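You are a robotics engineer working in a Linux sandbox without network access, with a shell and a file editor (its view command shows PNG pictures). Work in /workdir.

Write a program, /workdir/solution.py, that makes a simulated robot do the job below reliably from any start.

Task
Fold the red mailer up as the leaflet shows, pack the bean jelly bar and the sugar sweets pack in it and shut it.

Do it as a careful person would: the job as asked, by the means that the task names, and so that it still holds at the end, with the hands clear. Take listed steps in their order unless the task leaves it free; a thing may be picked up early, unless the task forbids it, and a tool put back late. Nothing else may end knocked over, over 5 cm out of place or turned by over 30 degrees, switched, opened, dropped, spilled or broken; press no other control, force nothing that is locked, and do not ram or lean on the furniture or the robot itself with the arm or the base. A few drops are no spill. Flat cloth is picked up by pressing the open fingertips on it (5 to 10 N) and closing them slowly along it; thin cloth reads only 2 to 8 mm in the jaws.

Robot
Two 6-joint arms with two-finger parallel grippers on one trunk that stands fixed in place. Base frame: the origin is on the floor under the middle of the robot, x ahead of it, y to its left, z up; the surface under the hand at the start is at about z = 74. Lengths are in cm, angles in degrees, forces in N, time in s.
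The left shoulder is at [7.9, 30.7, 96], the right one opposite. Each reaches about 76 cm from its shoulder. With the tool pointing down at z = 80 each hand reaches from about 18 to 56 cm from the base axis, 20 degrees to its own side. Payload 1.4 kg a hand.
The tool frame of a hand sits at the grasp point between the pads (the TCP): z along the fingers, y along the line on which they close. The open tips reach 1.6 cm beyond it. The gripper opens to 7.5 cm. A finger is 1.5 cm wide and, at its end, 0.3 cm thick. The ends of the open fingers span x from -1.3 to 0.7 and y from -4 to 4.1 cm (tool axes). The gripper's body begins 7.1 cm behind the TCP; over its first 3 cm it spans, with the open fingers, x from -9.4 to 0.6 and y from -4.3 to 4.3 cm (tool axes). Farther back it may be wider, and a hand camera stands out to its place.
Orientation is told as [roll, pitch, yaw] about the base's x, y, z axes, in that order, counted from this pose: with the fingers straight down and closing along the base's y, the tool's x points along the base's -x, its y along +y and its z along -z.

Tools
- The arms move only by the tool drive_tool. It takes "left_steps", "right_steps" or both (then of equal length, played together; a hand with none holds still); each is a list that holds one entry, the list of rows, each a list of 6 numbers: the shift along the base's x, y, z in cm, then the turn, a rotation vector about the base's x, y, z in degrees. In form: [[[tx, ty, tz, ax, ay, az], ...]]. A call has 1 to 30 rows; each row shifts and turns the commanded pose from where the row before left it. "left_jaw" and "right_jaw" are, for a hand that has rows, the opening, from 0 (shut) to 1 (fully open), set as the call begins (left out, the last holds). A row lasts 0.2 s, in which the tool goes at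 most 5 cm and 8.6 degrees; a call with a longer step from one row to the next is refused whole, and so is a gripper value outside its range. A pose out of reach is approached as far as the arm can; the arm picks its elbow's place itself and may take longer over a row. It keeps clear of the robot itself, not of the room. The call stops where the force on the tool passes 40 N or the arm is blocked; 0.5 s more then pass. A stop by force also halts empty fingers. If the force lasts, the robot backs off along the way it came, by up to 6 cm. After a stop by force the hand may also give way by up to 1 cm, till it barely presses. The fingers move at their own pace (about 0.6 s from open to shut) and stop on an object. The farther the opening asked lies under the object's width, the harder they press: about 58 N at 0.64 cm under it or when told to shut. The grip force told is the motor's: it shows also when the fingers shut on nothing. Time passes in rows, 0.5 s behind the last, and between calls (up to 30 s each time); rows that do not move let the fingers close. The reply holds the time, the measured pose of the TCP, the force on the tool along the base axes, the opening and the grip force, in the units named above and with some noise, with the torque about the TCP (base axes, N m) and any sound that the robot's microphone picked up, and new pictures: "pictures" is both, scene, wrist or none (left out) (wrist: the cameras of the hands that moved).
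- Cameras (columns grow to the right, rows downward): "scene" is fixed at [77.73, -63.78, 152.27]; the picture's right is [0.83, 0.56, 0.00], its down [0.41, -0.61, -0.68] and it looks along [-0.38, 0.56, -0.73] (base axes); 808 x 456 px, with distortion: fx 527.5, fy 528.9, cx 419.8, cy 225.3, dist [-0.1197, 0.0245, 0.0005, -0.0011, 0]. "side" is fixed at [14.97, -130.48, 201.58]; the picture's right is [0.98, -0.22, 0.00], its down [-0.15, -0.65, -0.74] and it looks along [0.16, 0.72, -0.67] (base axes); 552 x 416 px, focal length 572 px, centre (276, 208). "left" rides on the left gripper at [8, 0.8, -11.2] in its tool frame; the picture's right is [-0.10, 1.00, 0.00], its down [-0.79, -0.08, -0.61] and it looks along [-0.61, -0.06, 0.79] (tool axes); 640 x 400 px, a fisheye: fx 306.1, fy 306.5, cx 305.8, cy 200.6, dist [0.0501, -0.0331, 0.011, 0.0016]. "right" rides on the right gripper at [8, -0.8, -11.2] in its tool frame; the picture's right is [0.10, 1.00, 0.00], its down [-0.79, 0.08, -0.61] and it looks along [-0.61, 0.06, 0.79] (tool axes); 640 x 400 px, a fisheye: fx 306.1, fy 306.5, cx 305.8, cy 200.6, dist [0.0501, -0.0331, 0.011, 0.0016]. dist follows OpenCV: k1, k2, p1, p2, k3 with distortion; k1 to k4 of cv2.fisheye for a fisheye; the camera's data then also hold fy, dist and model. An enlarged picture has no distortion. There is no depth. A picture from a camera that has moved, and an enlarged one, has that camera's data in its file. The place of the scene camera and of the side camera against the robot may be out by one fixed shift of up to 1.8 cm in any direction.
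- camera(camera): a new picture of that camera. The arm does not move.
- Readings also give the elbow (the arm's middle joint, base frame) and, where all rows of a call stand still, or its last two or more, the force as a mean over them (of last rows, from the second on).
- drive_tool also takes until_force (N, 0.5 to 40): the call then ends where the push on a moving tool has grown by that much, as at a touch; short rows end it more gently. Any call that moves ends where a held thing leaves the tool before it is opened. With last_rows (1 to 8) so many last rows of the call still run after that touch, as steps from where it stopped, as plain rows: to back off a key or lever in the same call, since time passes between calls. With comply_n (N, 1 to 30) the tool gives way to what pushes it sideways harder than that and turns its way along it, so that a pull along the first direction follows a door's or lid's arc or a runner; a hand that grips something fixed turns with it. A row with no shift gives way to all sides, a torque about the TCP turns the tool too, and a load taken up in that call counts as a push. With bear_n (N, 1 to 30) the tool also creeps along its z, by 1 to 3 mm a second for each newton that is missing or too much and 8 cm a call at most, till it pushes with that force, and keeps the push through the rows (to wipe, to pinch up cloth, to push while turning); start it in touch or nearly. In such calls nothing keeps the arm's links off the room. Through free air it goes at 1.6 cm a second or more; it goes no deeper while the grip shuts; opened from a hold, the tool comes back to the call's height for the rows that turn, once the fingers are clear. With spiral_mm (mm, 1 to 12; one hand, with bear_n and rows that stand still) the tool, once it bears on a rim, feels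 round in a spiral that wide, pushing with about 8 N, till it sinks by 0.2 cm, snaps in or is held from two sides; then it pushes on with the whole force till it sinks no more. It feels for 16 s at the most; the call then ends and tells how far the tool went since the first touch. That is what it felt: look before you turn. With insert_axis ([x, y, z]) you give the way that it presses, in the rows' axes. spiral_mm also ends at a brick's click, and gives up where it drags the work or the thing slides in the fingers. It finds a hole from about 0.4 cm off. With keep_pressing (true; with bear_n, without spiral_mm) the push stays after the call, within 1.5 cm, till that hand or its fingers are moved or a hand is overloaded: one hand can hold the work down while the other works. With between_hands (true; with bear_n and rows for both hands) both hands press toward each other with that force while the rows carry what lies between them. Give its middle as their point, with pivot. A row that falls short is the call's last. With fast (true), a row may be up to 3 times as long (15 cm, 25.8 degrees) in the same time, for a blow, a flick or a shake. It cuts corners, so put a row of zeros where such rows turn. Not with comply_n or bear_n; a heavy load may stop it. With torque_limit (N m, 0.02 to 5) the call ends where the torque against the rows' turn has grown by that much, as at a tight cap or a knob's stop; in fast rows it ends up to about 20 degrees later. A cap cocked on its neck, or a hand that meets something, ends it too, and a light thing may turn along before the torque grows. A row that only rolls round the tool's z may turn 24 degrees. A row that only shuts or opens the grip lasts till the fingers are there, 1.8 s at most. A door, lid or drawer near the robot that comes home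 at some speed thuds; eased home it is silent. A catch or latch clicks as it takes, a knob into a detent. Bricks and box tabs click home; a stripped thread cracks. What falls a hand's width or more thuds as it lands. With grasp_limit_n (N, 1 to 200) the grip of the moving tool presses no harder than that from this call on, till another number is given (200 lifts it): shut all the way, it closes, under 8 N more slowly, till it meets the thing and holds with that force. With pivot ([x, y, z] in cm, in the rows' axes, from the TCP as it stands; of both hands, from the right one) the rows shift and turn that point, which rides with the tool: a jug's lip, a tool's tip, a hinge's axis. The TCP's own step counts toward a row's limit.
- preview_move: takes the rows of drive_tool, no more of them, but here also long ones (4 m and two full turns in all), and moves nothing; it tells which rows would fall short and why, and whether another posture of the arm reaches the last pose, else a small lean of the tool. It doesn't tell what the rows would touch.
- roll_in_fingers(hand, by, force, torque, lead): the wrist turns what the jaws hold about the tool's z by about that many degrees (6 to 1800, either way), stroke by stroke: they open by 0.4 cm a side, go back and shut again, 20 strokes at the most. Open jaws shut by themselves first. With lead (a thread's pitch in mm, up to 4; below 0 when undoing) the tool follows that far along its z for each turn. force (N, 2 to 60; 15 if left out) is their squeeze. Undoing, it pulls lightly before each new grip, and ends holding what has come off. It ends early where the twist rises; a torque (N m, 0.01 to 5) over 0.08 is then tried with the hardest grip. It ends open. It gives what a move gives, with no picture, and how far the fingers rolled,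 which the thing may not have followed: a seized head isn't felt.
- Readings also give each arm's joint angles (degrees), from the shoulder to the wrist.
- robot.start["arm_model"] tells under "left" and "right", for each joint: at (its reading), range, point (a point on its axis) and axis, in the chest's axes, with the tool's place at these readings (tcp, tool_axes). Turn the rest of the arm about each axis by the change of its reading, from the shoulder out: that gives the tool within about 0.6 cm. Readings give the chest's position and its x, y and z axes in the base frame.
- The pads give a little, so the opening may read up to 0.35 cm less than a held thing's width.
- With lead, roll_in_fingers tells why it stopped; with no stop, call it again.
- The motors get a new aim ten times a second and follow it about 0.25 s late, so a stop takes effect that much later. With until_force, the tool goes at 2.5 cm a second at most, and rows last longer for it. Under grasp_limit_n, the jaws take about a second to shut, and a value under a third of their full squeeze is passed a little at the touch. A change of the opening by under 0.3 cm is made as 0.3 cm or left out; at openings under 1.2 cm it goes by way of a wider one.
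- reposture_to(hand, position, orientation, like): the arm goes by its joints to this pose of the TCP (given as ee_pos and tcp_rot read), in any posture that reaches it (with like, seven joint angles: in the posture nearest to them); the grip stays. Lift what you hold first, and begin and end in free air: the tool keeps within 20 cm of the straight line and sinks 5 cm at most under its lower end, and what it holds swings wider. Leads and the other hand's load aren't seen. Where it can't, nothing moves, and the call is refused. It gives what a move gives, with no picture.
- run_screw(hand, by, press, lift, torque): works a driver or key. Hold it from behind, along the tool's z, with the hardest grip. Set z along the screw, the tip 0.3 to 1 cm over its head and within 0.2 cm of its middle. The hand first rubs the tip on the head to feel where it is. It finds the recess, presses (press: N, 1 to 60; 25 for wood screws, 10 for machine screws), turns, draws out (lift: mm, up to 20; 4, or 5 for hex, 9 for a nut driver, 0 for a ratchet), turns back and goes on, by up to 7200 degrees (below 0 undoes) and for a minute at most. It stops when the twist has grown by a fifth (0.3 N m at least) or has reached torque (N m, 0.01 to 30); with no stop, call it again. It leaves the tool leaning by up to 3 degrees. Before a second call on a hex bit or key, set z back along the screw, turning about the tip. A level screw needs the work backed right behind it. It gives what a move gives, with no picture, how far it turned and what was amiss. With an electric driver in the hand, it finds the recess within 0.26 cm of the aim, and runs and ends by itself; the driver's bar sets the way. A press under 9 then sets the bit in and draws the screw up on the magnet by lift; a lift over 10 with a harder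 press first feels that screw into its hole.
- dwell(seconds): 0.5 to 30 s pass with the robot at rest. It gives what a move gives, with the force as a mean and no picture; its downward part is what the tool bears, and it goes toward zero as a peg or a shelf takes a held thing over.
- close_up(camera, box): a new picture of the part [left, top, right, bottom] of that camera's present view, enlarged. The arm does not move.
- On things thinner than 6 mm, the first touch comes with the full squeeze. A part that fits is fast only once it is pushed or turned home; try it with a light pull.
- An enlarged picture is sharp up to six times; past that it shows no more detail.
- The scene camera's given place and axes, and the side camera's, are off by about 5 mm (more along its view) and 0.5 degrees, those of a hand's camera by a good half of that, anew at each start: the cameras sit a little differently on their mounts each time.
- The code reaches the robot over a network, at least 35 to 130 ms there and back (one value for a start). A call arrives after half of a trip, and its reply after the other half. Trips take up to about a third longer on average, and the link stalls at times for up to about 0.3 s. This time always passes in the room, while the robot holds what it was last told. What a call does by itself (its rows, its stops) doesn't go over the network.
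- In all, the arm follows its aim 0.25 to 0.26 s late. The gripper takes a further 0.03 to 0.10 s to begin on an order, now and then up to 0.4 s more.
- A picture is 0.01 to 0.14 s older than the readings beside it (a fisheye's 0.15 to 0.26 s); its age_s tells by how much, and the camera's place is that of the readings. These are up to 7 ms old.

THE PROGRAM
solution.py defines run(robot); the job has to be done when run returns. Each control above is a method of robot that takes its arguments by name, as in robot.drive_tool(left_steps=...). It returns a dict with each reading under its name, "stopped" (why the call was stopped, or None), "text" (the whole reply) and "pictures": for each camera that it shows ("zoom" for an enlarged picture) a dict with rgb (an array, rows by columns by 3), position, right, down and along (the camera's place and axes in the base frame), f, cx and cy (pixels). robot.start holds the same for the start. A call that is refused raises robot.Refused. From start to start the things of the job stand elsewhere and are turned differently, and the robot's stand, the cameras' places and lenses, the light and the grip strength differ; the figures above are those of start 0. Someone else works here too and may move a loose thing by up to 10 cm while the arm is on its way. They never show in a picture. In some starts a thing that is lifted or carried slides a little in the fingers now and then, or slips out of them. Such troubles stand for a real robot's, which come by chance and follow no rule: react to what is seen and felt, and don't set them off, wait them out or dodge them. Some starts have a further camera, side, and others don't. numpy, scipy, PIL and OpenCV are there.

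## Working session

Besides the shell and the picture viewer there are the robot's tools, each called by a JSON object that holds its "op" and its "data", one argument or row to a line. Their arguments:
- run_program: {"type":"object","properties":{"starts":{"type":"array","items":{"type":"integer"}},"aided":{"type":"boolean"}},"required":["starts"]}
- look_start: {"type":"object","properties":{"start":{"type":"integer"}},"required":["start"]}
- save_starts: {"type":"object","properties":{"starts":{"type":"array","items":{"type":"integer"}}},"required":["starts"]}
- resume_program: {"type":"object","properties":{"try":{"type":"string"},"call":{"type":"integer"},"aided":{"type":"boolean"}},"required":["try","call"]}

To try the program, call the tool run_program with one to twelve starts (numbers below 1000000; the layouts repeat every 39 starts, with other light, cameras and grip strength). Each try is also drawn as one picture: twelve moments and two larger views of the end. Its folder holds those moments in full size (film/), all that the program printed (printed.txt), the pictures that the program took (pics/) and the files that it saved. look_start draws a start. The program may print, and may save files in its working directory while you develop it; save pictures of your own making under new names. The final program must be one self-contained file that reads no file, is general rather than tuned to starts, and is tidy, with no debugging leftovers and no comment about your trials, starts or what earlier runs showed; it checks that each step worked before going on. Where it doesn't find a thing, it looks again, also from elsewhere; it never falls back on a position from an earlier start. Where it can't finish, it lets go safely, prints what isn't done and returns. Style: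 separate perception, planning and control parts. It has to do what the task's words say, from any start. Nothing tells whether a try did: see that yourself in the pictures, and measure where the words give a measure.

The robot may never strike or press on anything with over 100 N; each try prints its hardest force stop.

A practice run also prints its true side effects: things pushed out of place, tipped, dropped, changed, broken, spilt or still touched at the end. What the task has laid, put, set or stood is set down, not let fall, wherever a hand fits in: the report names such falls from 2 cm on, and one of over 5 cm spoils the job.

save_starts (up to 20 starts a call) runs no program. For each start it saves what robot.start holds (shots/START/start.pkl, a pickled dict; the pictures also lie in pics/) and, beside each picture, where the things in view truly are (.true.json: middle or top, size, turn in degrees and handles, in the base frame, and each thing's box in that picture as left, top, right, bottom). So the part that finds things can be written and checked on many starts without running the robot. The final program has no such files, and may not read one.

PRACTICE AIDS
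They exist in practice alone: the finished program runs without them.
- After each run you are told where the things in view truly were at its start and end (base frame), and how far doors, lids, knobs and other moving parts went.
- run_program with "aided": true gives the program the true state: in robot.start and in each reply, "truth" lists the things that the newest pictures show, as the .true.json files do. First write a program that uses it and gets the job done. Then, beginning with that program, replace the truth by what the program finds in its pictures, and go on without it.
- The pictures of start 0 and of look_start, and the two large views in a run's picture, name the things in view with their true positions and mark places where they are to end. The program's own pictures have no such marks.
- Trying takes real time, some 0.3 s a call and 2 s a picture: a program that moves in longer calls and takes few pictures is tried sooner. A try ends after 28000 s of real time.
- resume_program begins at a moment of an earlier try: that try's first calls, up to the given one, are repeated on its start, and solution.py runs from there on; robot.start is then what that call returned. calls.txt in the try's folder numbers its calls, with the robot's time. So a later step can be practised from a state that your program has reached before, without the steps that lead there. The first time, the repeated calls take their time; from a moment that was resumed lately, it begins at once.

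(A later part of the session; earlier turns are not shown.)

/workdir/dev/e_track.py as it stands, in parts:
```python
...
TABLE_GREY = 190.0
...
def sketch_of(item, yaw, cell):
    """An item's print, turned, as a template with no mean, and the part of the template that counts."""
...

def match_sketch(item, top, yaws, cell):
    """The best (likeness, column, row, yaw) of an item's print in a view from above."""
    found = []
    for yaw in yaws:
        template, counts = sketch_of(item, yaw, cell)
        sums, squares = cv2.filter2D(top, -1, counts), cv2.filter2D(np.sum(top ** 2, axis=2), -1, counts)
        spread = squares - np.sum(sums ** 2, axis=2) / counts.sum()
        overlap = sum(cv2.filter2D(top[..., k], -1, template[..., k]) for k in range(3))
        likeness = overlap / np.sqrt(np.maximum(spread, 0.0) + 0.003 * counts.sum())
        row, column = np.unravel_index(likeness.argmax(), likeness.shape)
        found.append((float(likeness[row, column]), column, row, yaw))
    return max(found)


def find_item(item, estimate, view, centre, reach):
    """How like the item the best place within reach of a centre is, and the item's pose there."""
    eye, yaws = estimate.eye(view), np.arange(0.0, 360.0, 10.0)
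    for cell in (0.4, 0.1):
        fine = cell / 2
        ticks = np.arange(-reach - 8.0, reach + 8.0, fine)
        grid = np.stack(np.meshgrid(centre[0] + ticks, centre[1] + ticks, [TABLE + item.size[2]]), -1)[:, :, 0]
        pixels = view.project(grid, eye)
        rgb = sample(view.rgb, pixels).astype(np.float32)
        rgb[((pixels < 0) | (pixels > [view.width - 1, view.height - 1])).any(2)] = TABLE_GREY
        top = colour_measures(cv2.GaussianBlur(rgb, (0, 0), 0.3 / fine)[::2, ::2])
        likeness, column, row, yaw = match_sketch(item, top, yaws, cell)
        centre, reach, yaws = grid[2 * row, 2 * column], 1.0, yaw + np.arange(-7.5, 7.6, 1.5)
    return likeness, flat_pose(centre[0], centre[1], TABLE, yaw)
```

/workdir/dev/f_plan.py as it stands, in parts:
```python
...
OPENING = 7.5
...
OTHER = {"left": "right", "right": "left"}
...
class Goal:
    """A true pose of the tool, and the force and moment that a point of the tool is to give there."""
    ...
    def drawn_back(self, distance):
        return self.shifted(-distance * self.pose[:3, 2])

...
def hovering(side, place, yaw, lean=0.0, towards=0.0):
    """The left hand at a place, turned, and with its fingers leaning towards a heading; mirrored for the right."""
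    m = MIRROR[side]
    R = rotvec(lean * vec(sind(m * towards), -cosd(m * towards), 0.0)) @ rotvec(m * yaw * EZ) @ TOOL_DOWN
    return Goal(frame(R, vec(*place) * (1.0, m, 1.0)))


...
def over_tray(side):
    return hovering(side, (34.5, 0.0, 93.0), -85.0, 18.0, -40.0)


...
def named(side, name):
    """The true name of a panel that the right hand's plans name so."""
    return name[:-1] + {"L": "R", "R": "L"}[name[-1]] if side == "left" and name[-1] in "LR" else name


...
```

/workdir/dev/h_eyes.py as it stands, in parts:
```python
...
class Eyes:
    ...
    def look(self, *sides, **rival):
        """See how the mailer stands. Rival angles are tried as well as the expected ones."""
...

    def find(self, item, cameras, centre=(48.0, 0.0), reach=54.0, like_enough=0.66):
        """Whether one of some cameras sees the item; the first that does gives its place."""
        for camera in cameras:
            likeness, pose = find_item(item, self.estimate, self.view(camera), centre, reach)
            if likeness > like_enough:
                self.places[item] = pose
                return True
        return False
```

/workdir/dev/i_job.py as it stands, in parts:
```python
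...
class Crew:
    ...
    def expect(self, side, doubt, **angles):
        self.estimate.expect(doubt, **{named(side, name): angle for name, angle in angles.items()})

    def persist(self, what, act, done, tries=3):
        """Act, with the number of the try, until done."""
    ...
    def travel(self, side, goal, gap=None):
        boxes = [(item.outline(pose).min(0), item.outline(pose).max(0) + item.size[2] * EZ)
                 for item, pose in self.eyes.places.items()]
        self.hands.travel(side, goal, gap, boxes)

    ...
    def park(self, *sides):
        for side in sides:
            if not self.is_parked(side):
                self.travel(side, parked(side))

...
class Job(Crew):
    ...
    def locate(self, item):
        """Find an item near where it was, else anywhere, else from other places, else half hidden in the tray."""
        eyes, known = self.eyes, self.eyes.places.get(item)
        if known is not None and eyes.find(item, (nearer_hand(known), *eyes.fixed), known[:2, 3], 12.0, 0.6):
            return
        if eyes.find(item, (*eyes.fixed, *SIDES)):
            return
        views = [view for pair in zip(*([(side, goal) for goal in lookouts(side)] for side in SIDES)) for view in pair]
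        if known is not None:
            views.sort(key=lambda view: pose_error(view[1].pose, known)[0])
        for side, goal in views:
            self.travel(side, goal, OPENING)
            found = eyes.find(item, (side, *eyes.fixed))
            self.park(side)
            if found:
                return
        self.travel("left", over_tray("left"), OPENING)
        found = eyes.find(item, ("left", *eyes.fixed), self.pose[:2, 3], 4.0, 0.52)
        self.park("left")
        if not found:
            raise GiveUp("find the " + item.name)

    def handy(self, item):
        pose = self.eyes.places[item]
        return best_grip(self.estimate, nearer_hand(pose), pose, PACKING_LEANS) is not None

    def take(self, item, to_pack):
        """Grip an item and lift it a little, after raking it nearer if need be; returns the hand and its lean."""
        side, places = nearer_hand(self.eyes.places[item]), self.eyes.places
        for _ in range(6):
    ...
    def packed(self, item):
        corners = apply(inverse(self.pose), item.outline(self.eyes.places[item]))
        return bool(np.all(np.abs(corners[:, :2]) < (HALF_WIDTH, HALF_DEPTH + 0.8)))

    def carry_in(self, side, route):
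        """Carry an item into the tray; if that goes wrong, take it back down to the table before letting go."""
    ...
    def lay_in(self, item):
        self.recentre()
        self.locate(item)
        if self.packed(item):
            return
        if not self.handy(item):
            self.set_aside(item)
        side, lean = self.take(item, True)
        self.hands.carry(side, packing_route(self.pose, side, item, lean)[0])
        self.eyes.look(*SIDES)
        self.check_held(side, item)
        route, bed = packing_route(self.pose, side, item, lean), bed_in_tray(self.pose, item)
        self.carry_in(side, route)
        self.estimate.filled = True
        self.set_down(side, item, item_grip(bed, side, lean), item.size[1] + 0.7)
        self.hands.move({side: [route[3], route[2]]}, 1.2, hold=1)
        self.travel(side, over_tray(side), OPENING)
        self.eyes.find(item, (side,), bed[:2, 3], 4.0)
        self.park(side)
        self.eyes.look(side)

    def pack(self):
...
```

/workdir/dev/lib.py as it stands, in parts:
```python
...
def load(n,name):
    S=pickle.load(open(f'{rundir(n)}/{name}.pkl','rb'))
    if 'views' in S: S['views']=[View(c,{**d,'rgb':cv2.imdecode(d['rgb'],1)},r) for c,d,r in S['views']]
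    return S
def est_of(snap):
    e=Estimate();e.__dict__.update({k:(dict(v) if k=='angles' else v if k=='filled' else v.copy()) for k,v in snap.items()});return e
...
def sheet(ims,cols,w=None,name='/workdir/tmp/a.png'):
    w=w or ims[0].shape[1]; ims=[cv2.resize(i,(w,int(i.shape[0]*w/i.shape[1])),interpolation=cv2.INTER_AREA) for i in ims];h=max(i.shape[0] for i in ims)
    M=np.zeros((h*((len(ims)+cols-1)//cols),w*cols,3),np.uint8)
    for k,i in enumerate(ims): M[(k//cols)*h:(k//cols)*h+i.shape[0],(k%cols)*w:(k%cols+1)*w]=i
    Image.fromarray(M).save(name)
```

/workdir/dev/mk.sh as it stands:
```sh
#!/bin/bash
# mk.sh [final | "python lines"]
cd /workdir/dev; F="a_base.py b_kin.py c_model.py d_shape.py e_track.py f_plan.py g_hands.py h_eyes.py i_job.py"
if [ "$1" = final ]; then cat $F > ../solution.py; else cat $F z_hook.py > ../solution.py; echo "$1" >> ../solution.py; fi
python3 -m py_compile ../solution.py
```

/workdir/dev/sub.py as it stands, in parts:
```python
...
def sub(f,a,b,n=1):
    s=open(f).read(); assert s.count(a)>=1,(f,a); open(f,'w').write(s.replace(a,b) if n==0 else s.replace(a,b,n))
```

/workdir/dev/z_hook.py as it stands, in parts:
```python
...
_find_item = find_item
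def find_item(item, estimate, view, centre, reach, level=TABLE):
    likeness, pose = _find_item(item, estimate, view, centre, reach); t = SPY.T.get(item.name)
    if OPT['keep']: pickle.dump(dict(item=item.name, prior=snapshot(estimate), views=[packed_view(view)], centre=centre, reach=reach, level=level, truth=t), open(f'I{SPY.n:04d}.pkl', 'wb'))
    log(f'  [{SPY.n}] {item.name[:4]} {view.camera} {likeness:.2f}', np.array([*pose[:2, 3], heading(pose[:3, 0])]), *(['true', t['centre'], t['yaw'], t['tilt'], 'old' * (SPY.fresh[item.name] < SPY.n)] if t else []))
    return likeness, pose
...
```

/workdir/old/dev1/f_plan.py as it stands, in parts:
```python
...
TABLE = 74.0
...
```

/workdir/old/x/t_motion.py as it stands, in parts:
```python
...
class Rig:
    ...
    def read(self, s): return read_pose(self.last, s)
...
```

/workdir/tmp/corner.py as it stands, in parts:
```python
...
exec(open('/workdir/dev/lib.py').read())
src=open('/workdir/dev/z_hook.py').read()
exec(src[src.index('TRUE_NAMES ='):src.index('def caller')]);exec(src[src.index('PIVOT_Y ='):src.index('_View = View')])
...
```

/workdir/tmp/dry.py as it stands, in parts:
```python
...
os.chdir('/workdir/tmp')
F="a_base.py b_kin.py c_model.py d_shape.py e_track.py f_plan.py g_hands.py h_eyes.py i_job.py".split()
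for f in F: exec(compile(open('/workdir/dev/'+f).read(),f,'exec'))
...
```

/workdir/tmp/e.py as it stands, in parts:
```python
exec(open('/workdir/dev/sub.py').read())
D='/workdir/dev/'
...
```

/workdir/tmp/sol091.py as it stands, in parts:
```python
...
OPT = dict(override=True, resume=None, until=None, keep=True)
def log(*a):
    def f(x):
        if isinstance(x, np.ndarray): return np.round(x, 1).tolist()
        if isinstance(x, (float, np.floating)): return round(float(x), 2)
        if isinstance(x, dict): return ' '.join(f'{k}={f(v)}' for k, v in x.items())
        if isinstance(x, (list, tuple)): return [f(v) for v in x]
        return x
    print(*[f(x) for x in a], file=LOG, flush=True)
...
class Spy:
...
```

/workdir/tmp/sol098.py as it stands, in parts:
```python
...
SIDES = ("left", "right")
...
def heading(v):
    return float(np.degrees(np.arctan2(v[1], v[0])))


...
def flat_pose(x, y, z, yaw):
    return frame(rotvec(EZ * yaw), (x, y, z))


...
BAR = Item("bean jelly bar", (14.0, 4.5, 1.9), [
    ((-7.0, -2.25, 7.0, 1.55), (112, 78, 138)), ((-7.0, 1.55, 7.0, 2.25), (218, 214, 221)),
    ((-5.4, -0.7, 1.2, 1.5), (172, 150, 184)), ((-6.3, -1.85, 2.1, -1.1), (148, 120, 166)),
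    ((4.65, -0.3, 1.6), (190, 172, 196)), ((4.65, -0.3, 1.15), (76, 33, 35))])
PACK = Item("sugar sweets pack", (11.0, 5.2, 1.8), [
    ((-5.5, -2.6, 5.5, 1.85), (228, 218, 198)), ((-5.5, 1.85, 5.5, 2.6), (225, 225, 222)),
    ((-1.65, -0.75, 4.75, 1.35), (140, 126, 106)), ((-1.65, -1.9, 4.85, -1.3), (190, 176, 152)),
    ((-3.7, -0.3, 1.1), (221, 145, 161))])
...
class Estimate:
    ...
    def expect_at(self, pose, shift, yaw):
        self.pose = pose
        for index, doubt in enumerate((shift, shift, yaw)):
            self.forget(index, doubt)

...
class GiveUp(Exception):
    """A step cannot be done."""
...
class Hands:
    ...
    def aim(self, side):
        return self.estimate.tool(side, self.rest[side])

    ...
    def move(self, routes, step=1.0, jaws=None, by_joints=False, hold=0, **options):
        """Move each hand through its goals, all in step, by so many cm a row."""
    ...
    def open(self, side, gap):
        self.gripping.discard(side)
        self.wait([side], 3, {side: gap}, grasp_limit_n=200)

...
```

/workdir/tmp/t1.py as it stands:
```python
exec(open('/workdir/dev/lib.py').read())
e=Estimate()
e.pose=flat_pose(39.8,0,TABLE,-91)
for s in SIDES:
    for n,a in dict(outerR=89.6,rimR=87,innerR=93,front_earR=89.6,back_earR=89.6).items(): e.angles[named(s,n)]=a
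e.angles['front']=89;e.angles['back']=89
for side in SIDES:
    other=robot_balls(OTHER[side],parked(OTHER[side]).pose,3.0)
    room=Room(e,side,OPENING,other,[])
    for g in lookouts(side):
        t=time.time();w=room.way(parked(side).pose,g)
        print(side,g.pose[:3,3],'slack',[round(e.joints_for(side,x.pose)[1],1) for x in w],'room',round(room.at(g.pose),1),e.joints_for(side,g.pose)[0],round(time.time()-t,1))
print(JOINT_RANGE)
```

```bash
cd /workdir && cp tmp/sol098.py solution.py && cut -c1-200 runs/100_start1076/log.txt
```

```text
[5] 1105s  [39.9, -0.0, -0.1] off [0.1, -0.0, 0.7] front=89 back=89 front_earR=90? back_earR=90? outerR=90 rimR=87 innerR=93 front_earL=90? back_earL=90? outerL=90 rimL=87(T93) innerL=93(T86) m0.76/0.
[8] 1109s  [39.6, -0.1, 0.0] off [-0.2, -0.1, 0.8] rimL=87(T93) innerL=93(T86) m0.73/0.04 0s 
[11] 1113s  [39.4, 0.1, -0.1] off [-0.3, 0.1, 0.7] rimL=87(T93) innerL=93(T86) m0.74/0.08 0s 
[14] 1116s  [39.5, 0.0, -0.2] off [-0.3, 0.0, 0.6] rimL=87(T93) innerL=93(T86) m0.74/0.07 0s 
[18] 1122s  [39.5, -0.0, -0.1] off [-0.3, -0.0, 0.7] rimL=87(T93) innerL=93(T86) m0.75/0.05 0s 
[21] 1126s  [39.2, 0.1, -0.2] off [-0.6, 0.1, 0.6] rimL=87(T93) innerL=93(T86) m0.71/0.12 0s 
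[24] 1129s  [39.4, 0.1, -0.3] off [-0.4, 0.1, 0.4] rimL=87(T93) innerL=93(T86) m0.77/0.08 0s 
  [26] suga scene 0.56 [99.2, 1.8, 55.5] true [45.3, -38.7, 74.9] 180.0 0 
  [27] suga left 0.51 [70.6, 1.0, 131.5] true [45.3, -38.7, 74.9] 180.0 0 
  [28] suga right 0.88 [45.3, -38.8, 180.0] true [45.3, -38.7, 74.9] 180.0 0 
== [28] lay the bar in #0
  [29] bean left 0.40 [60.2, 56.4, 180.0] true [43.3, -0.1, 75.2] 89.0 0 
  [30] bean scene 0.52 [52.3, 17.8, 47.5] true [43.3, -0.1, 75.2] 89.0 0 
  [31] bean scene 0.50 [104.6, 13.3, -154.0] true [43.3, -0.1, 75.2] 89.0 0 
  [32] bean left 0.58 [71.4, -23.4, -71.5] true [43.3, -0.1, 75.2] 89.0 0 
  [33] bean right 0.55 [96.0, 41.2, 48.5] true [43.3, -0.1, 75.2] 89.0 0 
  [35] bean left 0.52 [94.0, -12.5, -38.5] true [43.3, -0.1, 75.2] 89.0 0 
  [36] bean scene 0.50 [104.6, 13.3, -154.0] true [43.3, -0.1, 75.2] 89.0 0 
  [39] bean left 0.56 [39.1, 0.3, 165.5] true [43.3, -0.1, 75.2] 89.0 0 
  [40] bean scene 0.50 [104.6, 13.3, -154.0] true [43.3, -0.1, 75.2] 89.0 0 
  [43] bean left 0.56 [43.8, 0.6, 53.0] true [43.3, -0.1, 75.2] 89.0 0 
  [44] bean scene 0.49 [104.6, 13.2, -154.0] true [43.3, -0.1, 75.2] 89.0 0 
  [47] bean left 0.47 [70.9, -54.9, -55.5] true [43.3, -0.1, 75.2] 89.0 0 
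  [48] bean scene 0.50 [104.7, 13.1, -157.0] true [43.3, -0.1, 75.2] 89.0 0 
  [51] bean right 0.55 [42.9, 0.2, 90.0] true [43.3, -0.1, 75.2] 89.0 0 
  [52] bean scene 0.55 [99.9, -13.5, -168.5] true [43.3, -0.1, 75.2] 89.0 0 
  [55] bean right 0.55 [85.2, 28.4, 51.5] true [43.3, -0.1, 75.2] 89.0 0 
  [56] bean scene 0.66 [43.1, 0.2, 90.0] true [43.3, -0.1, 75.2] 89.0 0 
  [59] bean left 0.51 [43.8, 3.2, 0.0] true [43.3, -0.1, 75.2] 89.0 0 
  [60] suga left 0.55 [34.3, -0.7, 87.0] true [45.3, -38.7, 74.9] 180.0 0 
  [63] bean right 0.54 [39.2, -2.9, 180.0] true [43.3, -0.1, 75.2] 89.0 0 
  [64] suga right 0.52 [34.0, 0.9, 87.0] true [45.3, -38.7, 74.9] 180.0 0 
== [65] lay the pack in #0
  [66] suga right 0.88 [45.3, -38.9, 180.0] true [45.3, -38.7, 74.9] 180.0 0 
  [68] suga right 0.88 [44.9, -38.8, 180.0] true [45.3, -38.7, 74.9] 180.0 0 
[77] 1242s lay_in:2218<logged:2512 [39.5, -0.0, -0.2] off [-0.3, -0.0, 0.6] rimL=87(T93) innerL=93(T86) m0.84/0.06 0s 
  [86] suga right 0.62 [34.4, 0.5, -94.5] true [38.5, 0.2, 75.2] -91.0 0 
[89] 1264s lay_in:2228<logged:2512 [39.8, -0.1, 0.6] off [-0.3, -0.1, 0.4] rimL=87(T93) innerL=93(T86) m0.79/0.06 0s 
Traceback (most recent call last):
  File "solution.py", line 2583, in run
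    job.persist('lay the pack in', lambda _: job.lay_in(PACK), lambda: job.packed(PACK), 1)
    ~~~~~~~~~~~^^^^^^^^^^^^^^^^^^^^^^^^^^^^^^^^^^^^^^^^^^^^^^^^^^^^^^^^^^^^^^^^^^^^^^^^^^^^
  File "solution.py", line 2513, in _hpersist
    return _persist(self, what, logged, done, *a, **k)
  File "solution.py", line 1679, in persist
    raise GiveUp(what)
<run_path>.GiveUp: lay the pack in

  [91] bean left 0.50 [43.7, 3.2, 0.0] true [44.3, -0.1, 75.2] 90.0 0 
  [92] suga left 0.63 [34.4, -0.4, 85.5] true [38.5, 0.2, 75.2] -91.0 0 
  [95] bean right 0.56 [44.0, 0.2, 90.0] true [44.3, -0.1, 75.2] 90.0 0 
  [96] suga right 0.62 [34.2, 0.5, -94.5] true [38.5, 0.2, 75.2] -91.0 0 
```

```bash
cd /workdir && grep -n "def colour_measures" -B6 -A14 dev/e_track.py; grep -n "def sketch_of" -B2 -A4 dev/e_track.py; grep -n TABLE_GREY dev/[a-i]*.py; cat > tmp/t3.py <<'EOF'
exec(open('/workdir/dev/lib.py').read())
sheet([load('100.1076',f'I{n:04d}')['views'][0].rgb for n in (59,63,91,95)],2,800)
EOF
python3 tmp/t3.py
```

```text
322-# ----------------------------------------------------------------------------
323-# Perception of the things to pack: their sketches are matched in a view from above
324-# ----------------------------------------------------------------------------
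325-TABLE_GREY = 190.0
326-
327-
328:def colour_measures(rgb):
329-    """Brightness and two colour contrasts, in which light and colour cast are mere offsets."""
330-    red, green, blue = np.log(rgb.astype(np.float32) + 12.0).transpose(2, 0, 1)
331-    return np.dstack([green, 2.0 * (red - green), 2.0 * (blue - green)])
332-
333-
334-def sketch_of(item, yaw, cell):
335-    """An item's print, turned, as a template with no mean, and the part of the template that counts."""
336-    half = int(np.ceil((np.hypot(*item.size[:2]) / 2 + 0.8) / cell))
337-    ticks = (np.arange(3 * (2 * half + 1)) - 3 * half - 1) * cell / 3
338-    x, y = (np.stack(np.meshgrid(ticks, ticks), -1) @ rotvec(EZ * yaw)[:2, :2]).transpose(2, 0, 1)
339-    rgb = np.full((*x.shape, 3), TABLE_GREY, np.float32)
340-    for shape, colour in item.sketch:
341-        if len(shape) == 3:
342-            rgb[np.hypot(x - shape[0], y - shape[1]) < shape[2]] = colour
332-
333-
334:def sketch_of(item, yaw, cell):
335-    """An item's print, turned, as a template with no mean, and the part of the template that counts."""
336-    half = int(np.ceil((np.hypot(*item.size[:2]) / 2 + 0.8) / cell))
337-    ticks = (np.arange(3 * (2 * half + 1)) - 3 * half - 1) * cell / 3
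338-    x, y = (np.stack(np.meshgrid(ticks, ticks), -1) @ rotvec(EZ * yaw)[:2, :2]).transpose(2, 0, 1)
dev/e_track.py:325:TABLE_GREY = 190.0
dev/e_track.py:339:    rgb = np.full((*x.shape, 3), TABLE_GREY, np.float32)
dev/e_track.py:374:        rgb[((pixels < 0) | (pixels > [view.width - 1, view.height - 1])).any(2)] = TABLE_GREY
```

View /workdir/tmp/a.png

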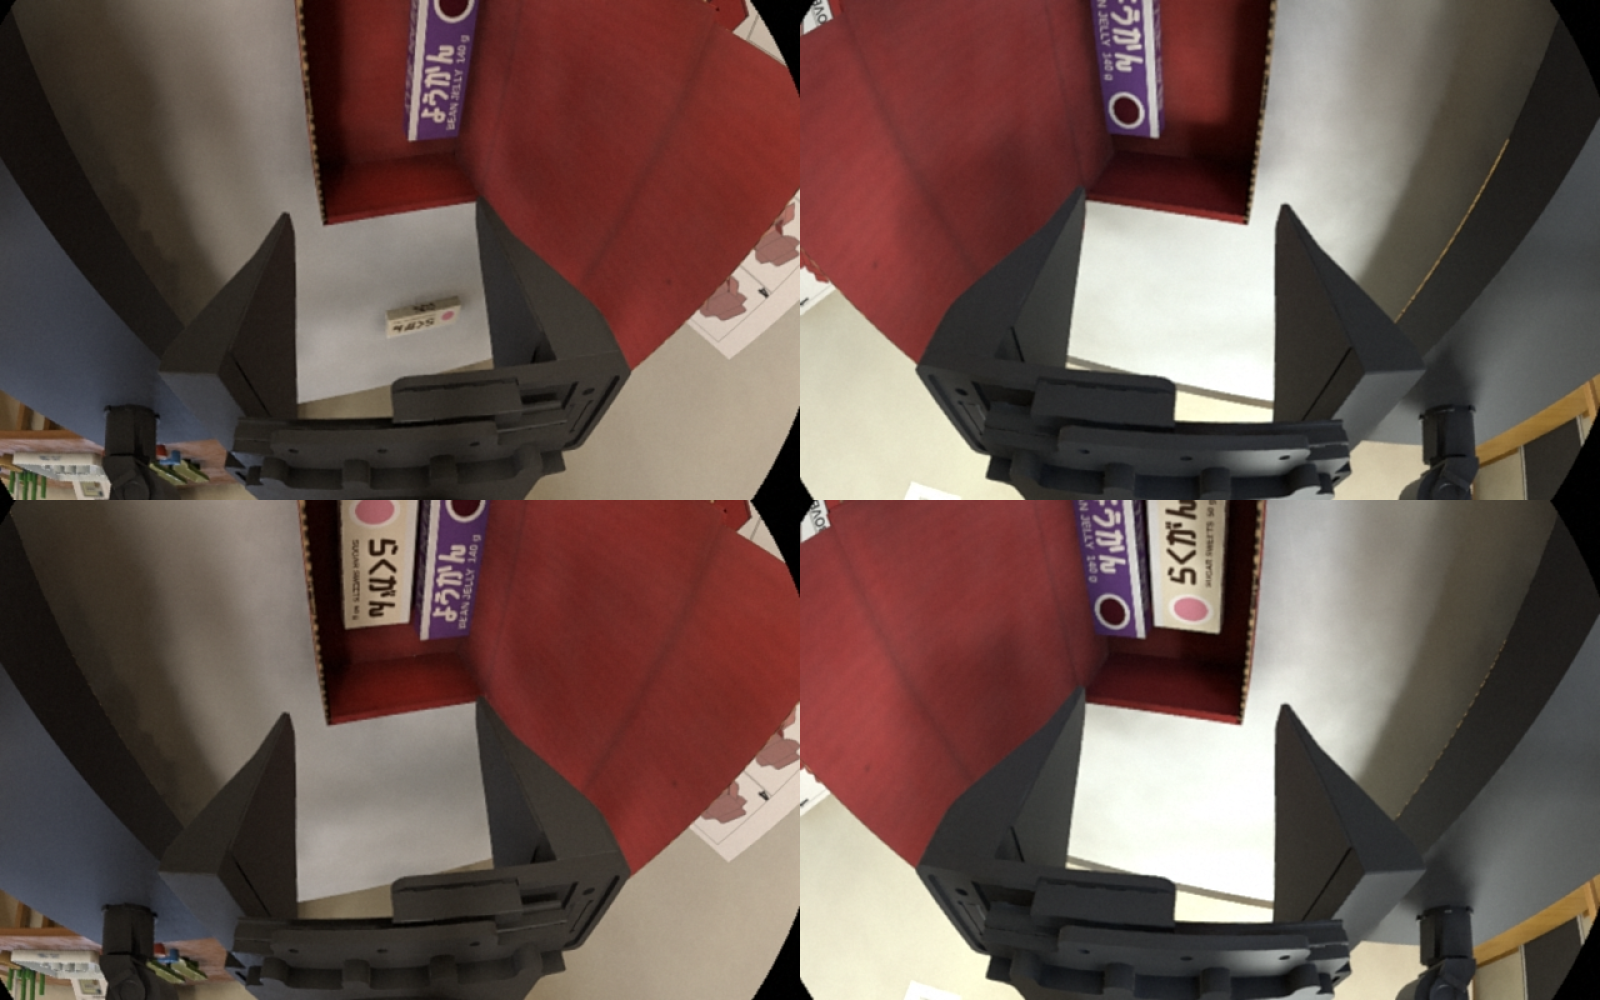

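```bash
cd /workdir/dev && python3 - <<'EOF'
exec(open('/workdir/dev/sub.py').read())
sub('f_plan.py','hovering(side, (34.5, 0.0, 93.0), -85.0, 18.0, -40.0)','hovering(side, (35.0, 5.0, 94.0), -90.0, 16.0)')
sub('e_track.py','TABLE_GREY = 190.0\n','TABLE_GREY, TRAY_RED = (190, 190, 190), (120, 36, 32)\n')
sub('e_track.py','''def sketch_of(item, yaw, cell):
    """An item's print, turned, as a template with no mean, and the part of the template that counts."""''','''def sketch_of(item, ground, yaw, cell):
    """An item's print on a ground, turned, as a template with no mean, and the part of the template that counts."""''')
sub('e_track.py','rgb = np.full((*x.shape, 3), TABLE_GREY, np.float32)','rgb = np.full((*x.shape, 3), ground, np.float32)')
sub('e_track.py','def match_sketch(item, top, yaws, cell):','def match_sketch(item, ground, top, yaws, cell):')
sub('e_track.py','sketch_of(item, yaw, cell)\n        sums','sketch_of(item, ground, yaw, cell)\n        sums')
sub('e_track.py','def find_item(item, estimate, view, centre, reach):','def find_item(item, ground, estimate, view, centre, reach):')
sub('e_track.py','.any(2)] = TABLE_GREY','.any(2)] = ground')
sub('e_track.py','match_sketch(item, top, yaws, cell)\n        centre','match_sketch(item, ground, top, yaws, cell)\n        centre')
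sub('h_eyes.py','reach=54.0, like_enough=0.66):','reach=54.0, like_enough=0.66, ground=TABLE_GREY):')
sub('h_eyes.py','find_item(item, self.estimate,','find_item(item, ground, self.estimate,')
sub('z_hook.py','''def find_item(item, estimate, view, centre, reach, level=TABLE):
    likeness, pose = _find_item(item, estimate, view, centre, reach);''','''def find_item(item, ground, estimate, view, centre, reach, level=TABLE):
    likeness, pose = _find_item(item, ground, estimate, view, centre, reach);''')
sub('i_job.py','''        """Find an item near where it was, else anywhere, else from other places, else half hidden in the tray."""''','''        """Find an item near where it was, else anywhere, else in the tray, else from other places."""''')
sub('i_job.py','''            return
        views = [view for pair''','''            return
        if self.estimate.filled and any(self.seen_in_tray(side, item) for side in SIDES):
            return
        views = [view for pair''')
sub('i_job.py','''        self.travel("left", over_tray("left"), OPENING)
        found = eyes.find(item, ("left", *eyes.fixed), self.pose[:2, 3], 4.0, 0.52)
        self.park("left")
        if not found:
            raise GiveUp("find the " + item.name)
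''','''        raise GiveUp("find the " + item.name)

    def seen_in_tray(self, side, item):
        self.park(OTHER[side])
        self.travel(side, over_tray(side), OPENING)
        found = self.eyes.find(item, (side,), self.pose[:2, 3], 5.0, ground=TRAY_RED)
        self.park(side)
        return found
''')
sub('i_job.py','''        self.carry_in(side, route)
        self.estimate.filled = True
''','''        self.estimate.filled = True
        self.carry_in(side, route)
''')
sub('i_job.py','''        self.travel(side, over_tray(side), OPENING)
        self.eyes.find(item, (side,), bed[:2, 3], 4.0)
        self.park(side)
        self.eyes.look(side)
''','''        if not self.seen_in_tray(side, item):
            self.locate(item)
        self.eyes.look(side)
''')
EOF
cd /workdir && python3 tmp/t1.py | head -8; ls runs/091_start2[0-4]/I0[56]*.pkl | head -30; cat > tmp/t3.py <<'EOF'
exec(open('/workdir/dev/lib.py').read())
for n in (59,63,91,95):
    S=load('100.1076',f'I{n:04d}');e=est_of(S['prior'])
    for i in (BAR,PACK):
        l,p=find_item(i,TRAY_RED,e,S['views'][0],e.pose[:2,3],5.0);print(n,i.name,round(l,2),p[:2,3],heading(p[:3,0]))
EOF
python3 tmp/t3.py
```

```text
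left [ 46.  36. 100.] slack [31.7] room 16.0 [-8.41 15.74 82.95 56.32 90.67  1.44] 0.0
left [ 48.  22. 102.] slack [32.4] room 7.7 [13.18 17.4  77.63 55.63 96.54  1.46] 0.0
left [33. 44. 98.] slack [10.1] room 6.0 [-26.47  16.67  85.41  77.92  90.    -6.47] 0.0
left [35.  5. 94.] slack [29.5] room 7.2 [ 50.29  21.95  89.14  58.52 102.24 -40.83] 0.0
right [ 46. -36. 100.] slack [31.7] room 15.8 [-8.41 15.74 82.95 56.32 90.67  1.44] 0.0
right [ 48. -22. 102.] slack [32.4] room 7.6 [13.18 17.4  77.63 55.63 96.54  1.46] 0.0
right [ 33. -44.  98.] slack [10.1] room 6.0 [-26.47  16.67  85.41  77.92  90.    -6.47] 0.0
right [35. -5. 94.] slack [29.5] room 7.0 [ 50.29  21.95  89.14  58.52 102.24 -40.83] 0.0
runs/091_start20/I0533.pkl
runs/091_start20/I0535.pkl
runs/091_start20/I0552.pkl
runs/091_start20/I0557.pkl
runs/091_start20/I0559.pkl
runs/091_start20/I0576.pkl
runs/091_start21/I0577.pkl
runs/091_start21/I0579.pkl
runs/091_start21/I0596.pkl
runs/091_start21/I0601.pkl
runs/091_start21/I0603.pkl
runs/091_start21/I0620.pkl
runs/091_start22/I0532.pkl
runs/091_start22/I0534.pkl
runs/091_start22/I0551.pkl
runs/091_start22/I0556.pkl
runs/091_start22/I0558.pkl
runs/091_start22/I0575.pkl
runs/091_start23/I0566.pkl
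runs/091_start23/I0568.pkl
runs/091_start23/I0585.pkl
runs/091_start23/I0590.pkl
runs/091_start23/I0592.pkl
runs/091_start23/I0611.pkl
runs/091_start24/I0538.pkl
runs/091_start24/I0540.pkl
runs/091_start24/I0563.pkl
runs/091_start24/I0565.pkl
runs/091_start24/I0576.pkl
runs/091_start24/I0578.pkl
59 bean jelly bar 0.68 [43.   -0.65] 88.5
59 sugar sweets pack 0.45 [26.1   0.45] -101.50000000000001
63 bean jelly bar 0.59 [42.9   0.65] 88.5
63 sugar sweets pack 0.41 [29.1   0.45] -82.50000000000001
91 bean jelly bar 0.68 [44.09 -0.62] 91.5
91 sugar sweets pack 0.67 [38.19 -0.72] -91.50000000000001
95 bean jelly bar 0.61 [43.99  0.48] 88.5
95 sugar sweets pack 0.72 [38.19  0.88] -88.5
```

```bash
cd /workdir && cat > tmp/probe.txt <<'EOF'

OPT['override']=False
def run(robot):
    global SPY
    SPY = Spy(robot); SPY.start = {**robot.start, 'pictures': {'scene': robot.camera(camera='scene')['pictures']['scene']}}
    job = Job(SPY); e = job.estimate
    try:
        e.expect_at(flat_pose(39.8, 0.0, TABLE, -91.0), 0.5, 1.0)
        for s in SIDES: job.expect(s, 0.3, outerR=89.6, rimR=87.0, innerR=93.0, front_earR=89.6, back_earR=89.6, front=89.0, back=89.0)
        job.eyes.locked |= {named(s, n + 'R') for n in ('outer', 'rim', 'inner', 'front_ear', 'back_ear') for s in SIDES} | {'front', 'back'}
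        e.filled = True
        job.hands.move({'left': Goal(job.hands.aim('left')).drawn_back(9.0)})
        job.park(*SIDES); job.eyes.look(*SIDES)
        for s in SIDES:
            for g in (over_tray(s), hovering(s, (28, 14, 90), -30), hovering(s, (33, -30 + 50, 92), -70, 20, -40)):
                job.travel(s, g, OPENING); job.eyes.look(s)
            job.park(s)
        job.eyes.places[BAR] = flat_pose(45, 38, TABLE, 0)
        job.locate(PACK)
        job.persist('lay the bar in', lambda _: job.lay_in(BAR), lambda: job.packed(BAR), 2)
        for s in SIDES:
            job.travel(s, over_tray(s), OPENING)
            for i in (BAR, PACK): job.eyes.find(i, (s,), job.pose[:2, 3], 5.0, 2.0, TRAY_RED)
            job.park(s)
        job.persist('lay the pack in', lambda _: job.lay_in(PACK), lambda: job.packed(PACK), 1)
    except Exception: log(traceback.format_exc())
    for s in SIDES:
        job.travel(s, over_tray(s), OPENING)
        for i in (BAR, PACK): job.eyes.find(i, (s,), job.pose[:2, 3], 5.0, 2.0, TRAY_RED)
        job.park(s)
EOF
dev/mk.sh "$(cat tmp/probe.txt)"
cat > tmp/t4.py <<'EOF'
exec(open('/workdir/dev/lib.py').read())
for f in sorted(glob.glob('/workdir/runs/09[1-3]_*/I0[5-7]*.pkl')+glob.glob('/workdir/runs/084_*/I0[5-7]*.pkl')):
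    r=f.split('/')[3];n=r[:3]+'.'+r.split('start')[1]
    S=load(n,f.split('/')[-1][:-4]);t=S['truth']
    if not t or t['centre'][2]<75.1 or S['reach']>4: continue
    e=est_of(S['prior']);i=BAR if S['item']==BAR.name else PACK
    l,p=find_item(i,TRAY_RED,e,S['views'][0],e.pose[:2,3],5.0);l2,_=find_item(PACK if i is BAR else BAR,TRAY_RED,e,S['views'][0],e.pose[:2,3],5.0)
    print(n,i.name[:4],round(l,2),p[:2,3]-t['centre'][:2],'other',round(l2,2),flush=True)
EOF
(timeout 400 python3 tmp/t4.py > tmp/t4.txt 2>&1 &)
```

```text
(no output)
```

{"op": "resume_program", "data": {
  "try": "098_start1076",
  "call": 550,
  "aided": true
}}

```text
start 1076: the program ran to its end; ended at 1216 s after 75 calls; force stops 1, the hardest at 40 N; side effects: none; picture: runs/101_start1076/film.png
truly, at the start (base frame, cm): red mailer middle [26.0, 14.7, 74.1], turned -105.0 degrees; bean jelly bar middle [46.5, 39.4, 74.9], turned -156.0 degrees; red mailer inside top [26.3, 14.6, 74.3], turned -105.0 degrees; sugar sweets pack middle [25.3, -37.3, 74.9], turned 164.0 degrees; red mailer left inner wall middle [31.4, 34.9, 74.1], turned to 0.0 degrees (shut 90.0, open 0.0); red mailer left wall top middle [30.5, 31.6, 74.1], turned to 0.0 degrees (shut 90.0, open 0.0); red mailer left front ear middle [20.1, 30.2, 74.1], turned to -0.0 degrees (shut 90.0, open 0.0); red mailer left outer wall middle [29.6, 28.2, 74.1], turned to 0.0 degrees (shut 90.0, open 0.0); red mailer right inner wall middle [20.5, -5.5, 74.1], turned to 0.0 degrees (shut 90.0, open 0.0); red mailer left back ear middle [38.8, 25.2, 74.1], turned to 0.0 degrees (shut 90.0, open 0.0); red mailer right wall top middle [21.4, -2.2, 74.1], turned to 0.0 degrees (shut 90.0, open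 0.0); red mailer right back ear middle [31.8, -0.9, 74.1], turned to 0.0 degrees (shut 90.0, open 0.0); red mailer right lid wing middle [41.7, -2.1, 74.1], turned to 0.0 degrees (shut 90.0, open 0.0)
truly, at the end (base frame, cm): red mailer middle [40.3, -0.1, 74.1], turned -90.0 degrees; bean jelly bar middle [44.5, -0.2, 75.2], turned 89.0 degrees; red mailer inside top [40.7, -0.1, 74.3], turned -90.0 degrees; sugar sweets pack middle [38.7, -0.1, 75.2], turned -92.0 degrees; red mailer left lid wing middle [47.0, 12.0, 87.1], turned to 1.3 degrees (shut 90.0, open 0.0); red mailer right lid wing middle [46.8, -12.2, 87.1], turned to 1.3 degrees (shut 90.0, open 0.0); red mailer left wall top middle [40.4, 10.5, 80.4], turned to 93.3 degrees (shut 90.0, open 0.0); red mailer right wall top middle [40.2, -10.6, 80.5], turned to 86.6 degrees (shut 90.0, open 0.0); red mailer left outer wall middle [40.4, 10.8, 77.3], turned to 89.6 degrees (shut 90.0, open 0.0); red mailer right front ear middle [36.5, -10.5, 77.2], turned to 89.6 degrees (shut 90.0, open 0.0); red mailer left inner wall middle [40.4, 10.1, 77.3], turned to 86.0 degrees (shut 90.0, open 0.0); red mailer right outer wall middle [40.2, -10.9, 77.3], turned to 89.6 degrees (shut 90.0, open 0.0); red mailer right inner wall middle [40.2, -10.2, 77.4], turned to 92.8 degrees (shut 90.0, open 0.0); red mailer tuck flap middle [47.0, -0.1, 96.2], turned to -1.2 degrees (shut 90.0, open 0.0); red mailer lid middle [46.9, -0.1, 86.9], turned to 0.4 degrees (shut 90.0, open 0.0); red mailer front wall middle [33.6, 0.0, 77.3], turned to 89.3 degrees (shut 90.0, open 0.0)
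truly, parts that move: red mailer left inner wall turns from 90 (shut) to 0 (open) degrees: 0 at the start, 0 to 86 on the way, 86 at the end; red mailer left wall top turns from 90 (shut) to 0 (open) degrees: 0 at the start, 0 to 93.3 on the way, 93.3 at the end; red mailer left front ear turns from 90 (shut) to 0 (open) degrees: -0 at the start, -0 to 89.6 on the way, 89.6 at the end; red mailer left outer wall turns from 90 (shut) to 0 (open) degrees: 0 at the start, 0 to 89.6 on the way, 89.6 at the end; red mailer right inner wall turns from 90 (shut) to 0 (open) degrees: 0 at the start, 0 to 92.8 on the way, 92.8 at the end; red mailer left back ear turns from 90 (shut) to 0 (open) degrees: 0 at the start, 0 to 0 on the way, 0 at the end; red mailer right wall top turns from 90 (shut) to 0 (open) degrees: 0 at the start, 0 to 86.6 on the way, 86.6 at the end; red mailer right back ear turns from 90 (shut) to 0 (open) degrees: 0 at the start, 0 to 0 on the way, 0 at the end
```

```bash
cd /workdir && cp tmp/sol098.py solution.py && grep -v "rimL" runs/101_start1076/log.txt | cut -c1-200; cat tmp/t4.txt
```

```text
  [26] suga scene 0.56 [99.2, 1.9, 55.5] true [45.3, -38.7, 74.9] 180.0 0 
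  [27] suga left 0.52 [83.9, 50.1, 85.5] true [45.3, -38.7, 74.9] 180.0 0 
  [28] suga right 0.88 [45.4, -38.8, 180.0] true [45.3, -38.7, 74.9] 180.0 0 
== [28] lay the bar in #0
  [29] bean left 0.40 [59.9, 56.3, 180.0] true [43.3, -0.1, 75.2] 89.0 0 
  [30] bean scene 0.52 [52.3, 17.9, 47.5] true [43.3, -0.1, 75.2] 89.0 0 
  [31] bean scene 0.50 [104.7, 13.3, -155.5] true [43.3, -0.1, 75.2] 89.0 0 
  [32] bean left 0.54 [68.0, 8.2, -31.5] true [43.3, -0.1, 75.2] 89.0 0 
  [33] bean right 0.52 [104.6, 33.4, 31.5] true [43.3, -0.1, 75.2] 89.0 0 
  [35] bean left 0.89 [43.1, -0.1, 88.5] true [43.3, -0.1, 75.2] 89.0 0 
  [38] bean left 0.89 [43.0, 0.0, 88.5] true [43.3, -0.1, 75.2] 89.0 0 
  [39] suga left 0.48 [46.3, -21.1, -88.5] true [45.3, -38.7, 74.9] 180.0 0 
  [42] bean right 0.88 [43.0, 0.5, 88.5] true [43.3, -0.1, 75.2] 89.0 0 
  [43] suga right 0.46 [27.2, -9.8, 177.5] true [45.3, -38.7, 74.9] 180.0 0 
== [44] lay the pack in #0
  [45] suga right 0.88 [45.5, -38.8, 180.0] true [45.3, -38.7, 74.9] 180.0 0 
  [47] suga right 0.88 [45.0, -38.6, 180.0] true [45.3, -38.7, 74.9] 180.0 0 
  [63] suga right 0.72 [38.6, 0.2, -91.5] true [38.7, -0.1, 75.2] -92.0 0 
  [68] bean left 0.89 [44.4, -0.0, 90.0] true [44.5, -0.2, 75.2] 89.0 0 
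  [69] suga left 0.71 [38.6, -0.0, -91.5] true [38.7, -0.1, 75.2] -92.0 0 
  [72] bean right 0.88 [44.3, 0.5, 90.0] true [44.5, -0.2, 75.2] 89.0 0 
  [73] suga right 0.71 [38.5, 0.5, -91.5] true [38.7, -0.1, 75.2] -92.0 0 
084.10 bean 0.61 [-0.2  -0.89] other 0.37
084.10 suga 0.37 [-10.41  -6.02] other 0.77
084.11 bean 0.79 [ 0.56 -0.16] other 0.38
084.11 suga 0.22 [-19.27  -8.04] other 0.77
084.12 bean 0.86 [-0.55 -0.33] other 0.4
084.12 suga 0.29 [-10.81  -6.49] other 0.87
084.13 bean 0.84 [ 0.33 -0.59] other 0.39
084.13 suga 0.36 [-10.26   3.49] other 0.81
084.2 bean 0.87 [ 0.5  -0.57] other 0.42
084.2 suga 0.38 [-9.92 -5.96] other 0.87
084.3 bean 0.88 [-0.1  -0.24] other 0.41
084.3 suga 0.22 [-9.97 -6.17] other 0.87
084.4 bean 0.82 [ 0.12 -0.71] other 0.28
084.4 suga 0.37 [-10.35  -6.87] other 0.86
084.5 bean 0.83 [ 0.2  -0.28] other 0.36
084.5 suga 0.52 [ 0.13 -0.16] other 0.82
084.6 bean 0.87 [-0.53 -0.34] other 0.37
084.6 suga 0.36 [-10.86  -6.39] other 0.87
084.7 bean 0.82 [ 0.02 -0.13] other 0.4
084.7 suga 0.36 [-10.02  -7.33] other 0.78
084.8 bean 0.87 [0.19 0.17] other 0.3
084.8 suga 0.23 [-9.86 -3.85] other 0.85
091.1 bean 0.85 [ 0.53 -0.27] other 0.42
091.1 suga 0.58 [0.28 0.36] other 0.8
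091.14 bean 0.84 [ 0.45 -0.17] other 0.43
091.14 suga 0.55 [0.55 0.7 ] other 0.81
091.15 bean 0.82 [-0.28 -0.59] other 0.42
091.15 suga 0.52 [-0.38 -0.1 ] other 0.78
091.16 bean 0.81 [ 0.18 -0.82] other 0.4
091.16 suga 0.56 [-0.06 -0.24] other 0.79
091.17 bean 0.82 [-0.76  0.08] other 0.52
091.17 suga 0.54 [-0.81  0.89] other 0.8
091.18 bean 0.87 [ 0.91 -0.52] other 0.35
091.18 suga 0.56 [ 0.64 -0.3 ] other 0.84
091.19 bean 0.83 [ 0.74 -0.32] other 0.5
091.19 suga 0.54 [0.46 0.46] other 0.8
091.20 bean 0.8 [ 0.61 -0.58] other 0.36
091.20 suga 0.59 [0.42 0.05] other 0.77
091.21 bean 0.75 [ 0.56 -0.56] other 0.28
091.21 suga 0.63 [0.32 0.29] other 0.84
091.22 bean 0.86 [ 0.14 -0.25] other 0.36
091.22 suga 0.52 [-0.2  -0.08] other 0.88
091.23 bean 0.87 [-0.49 -0.09] other 0.38
091.23 suga 0.53 [-0.56  0.31] other 0.88
091.24 bean 0.8 [-0.13 -0.2 ] other 0.36
091.24 suga 0.67 [-0.31  0.66] other 0.78
092.24 bean 0.81 [-0.15 -0.07] other 0.35
093.24 bean 0.87 [-0.28  0.13] other 0.39
093.24 suga 0.7 [-0.33  0.5 ] other 0.87
```

```bash
cd /workdir && cat > tmp/t3.py <<'EOF'
exec(open('/workdir/dev/lib.py').read())
L=[(n,load('101.1076',f'I{n:04d}')) for n in (39,43,63,69,73)]
for g in ((120,36,32),(90,25,25),(70,25,25),(70,35,35),(50,20,20),(100,45,45)):
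  out=[]
  for n,S in L:
    e=est_of(S['prior'])
    out+=[tuple(round(find_item(i,g,e,S['views'][0],e.pose[:2,3],5.0)[0],2) for i in (BAR,PACK))]
  print(g,out)
sheet([S['views'][0].rgb for n,S in L[1:]],2,700)
EOF
python3 tmp/t3.py
```

```text
(120, 36, 32) [(0.89, 0.48), (0.88, 0.46), (0.88, 0.72), (0.89, 0.71), (0.88, 0.71)]
(90, 25, 25) [(0.91, 0.48), (0.9, 0.48), (0.9, 0.76), (0.91, 0.75), (0.9, 0.75)]
(70, 25, 25) [(0.93, 0.47), (0.92, 0.25), (0.91, 0.81), (0.92, 0.79), (0.92, 0.8)]
(70, 35, 35) [(0.93, 0.28), (0.92, 0.26), (0.92, 0.82), (0.93, 0.81), (0.92, 0.81)]
(50, 20, 20) [(0.93, 0.28), (0.92, 0.26), (0.92, 0.83), (0.92, 0.81), (0.92, 0.82)]
(100, 45, 45) [(0.92, 0.26), (0.91, 0.23), (0.91, 0.78), (0.92, 0.78), (0.92, 0.78)]
```

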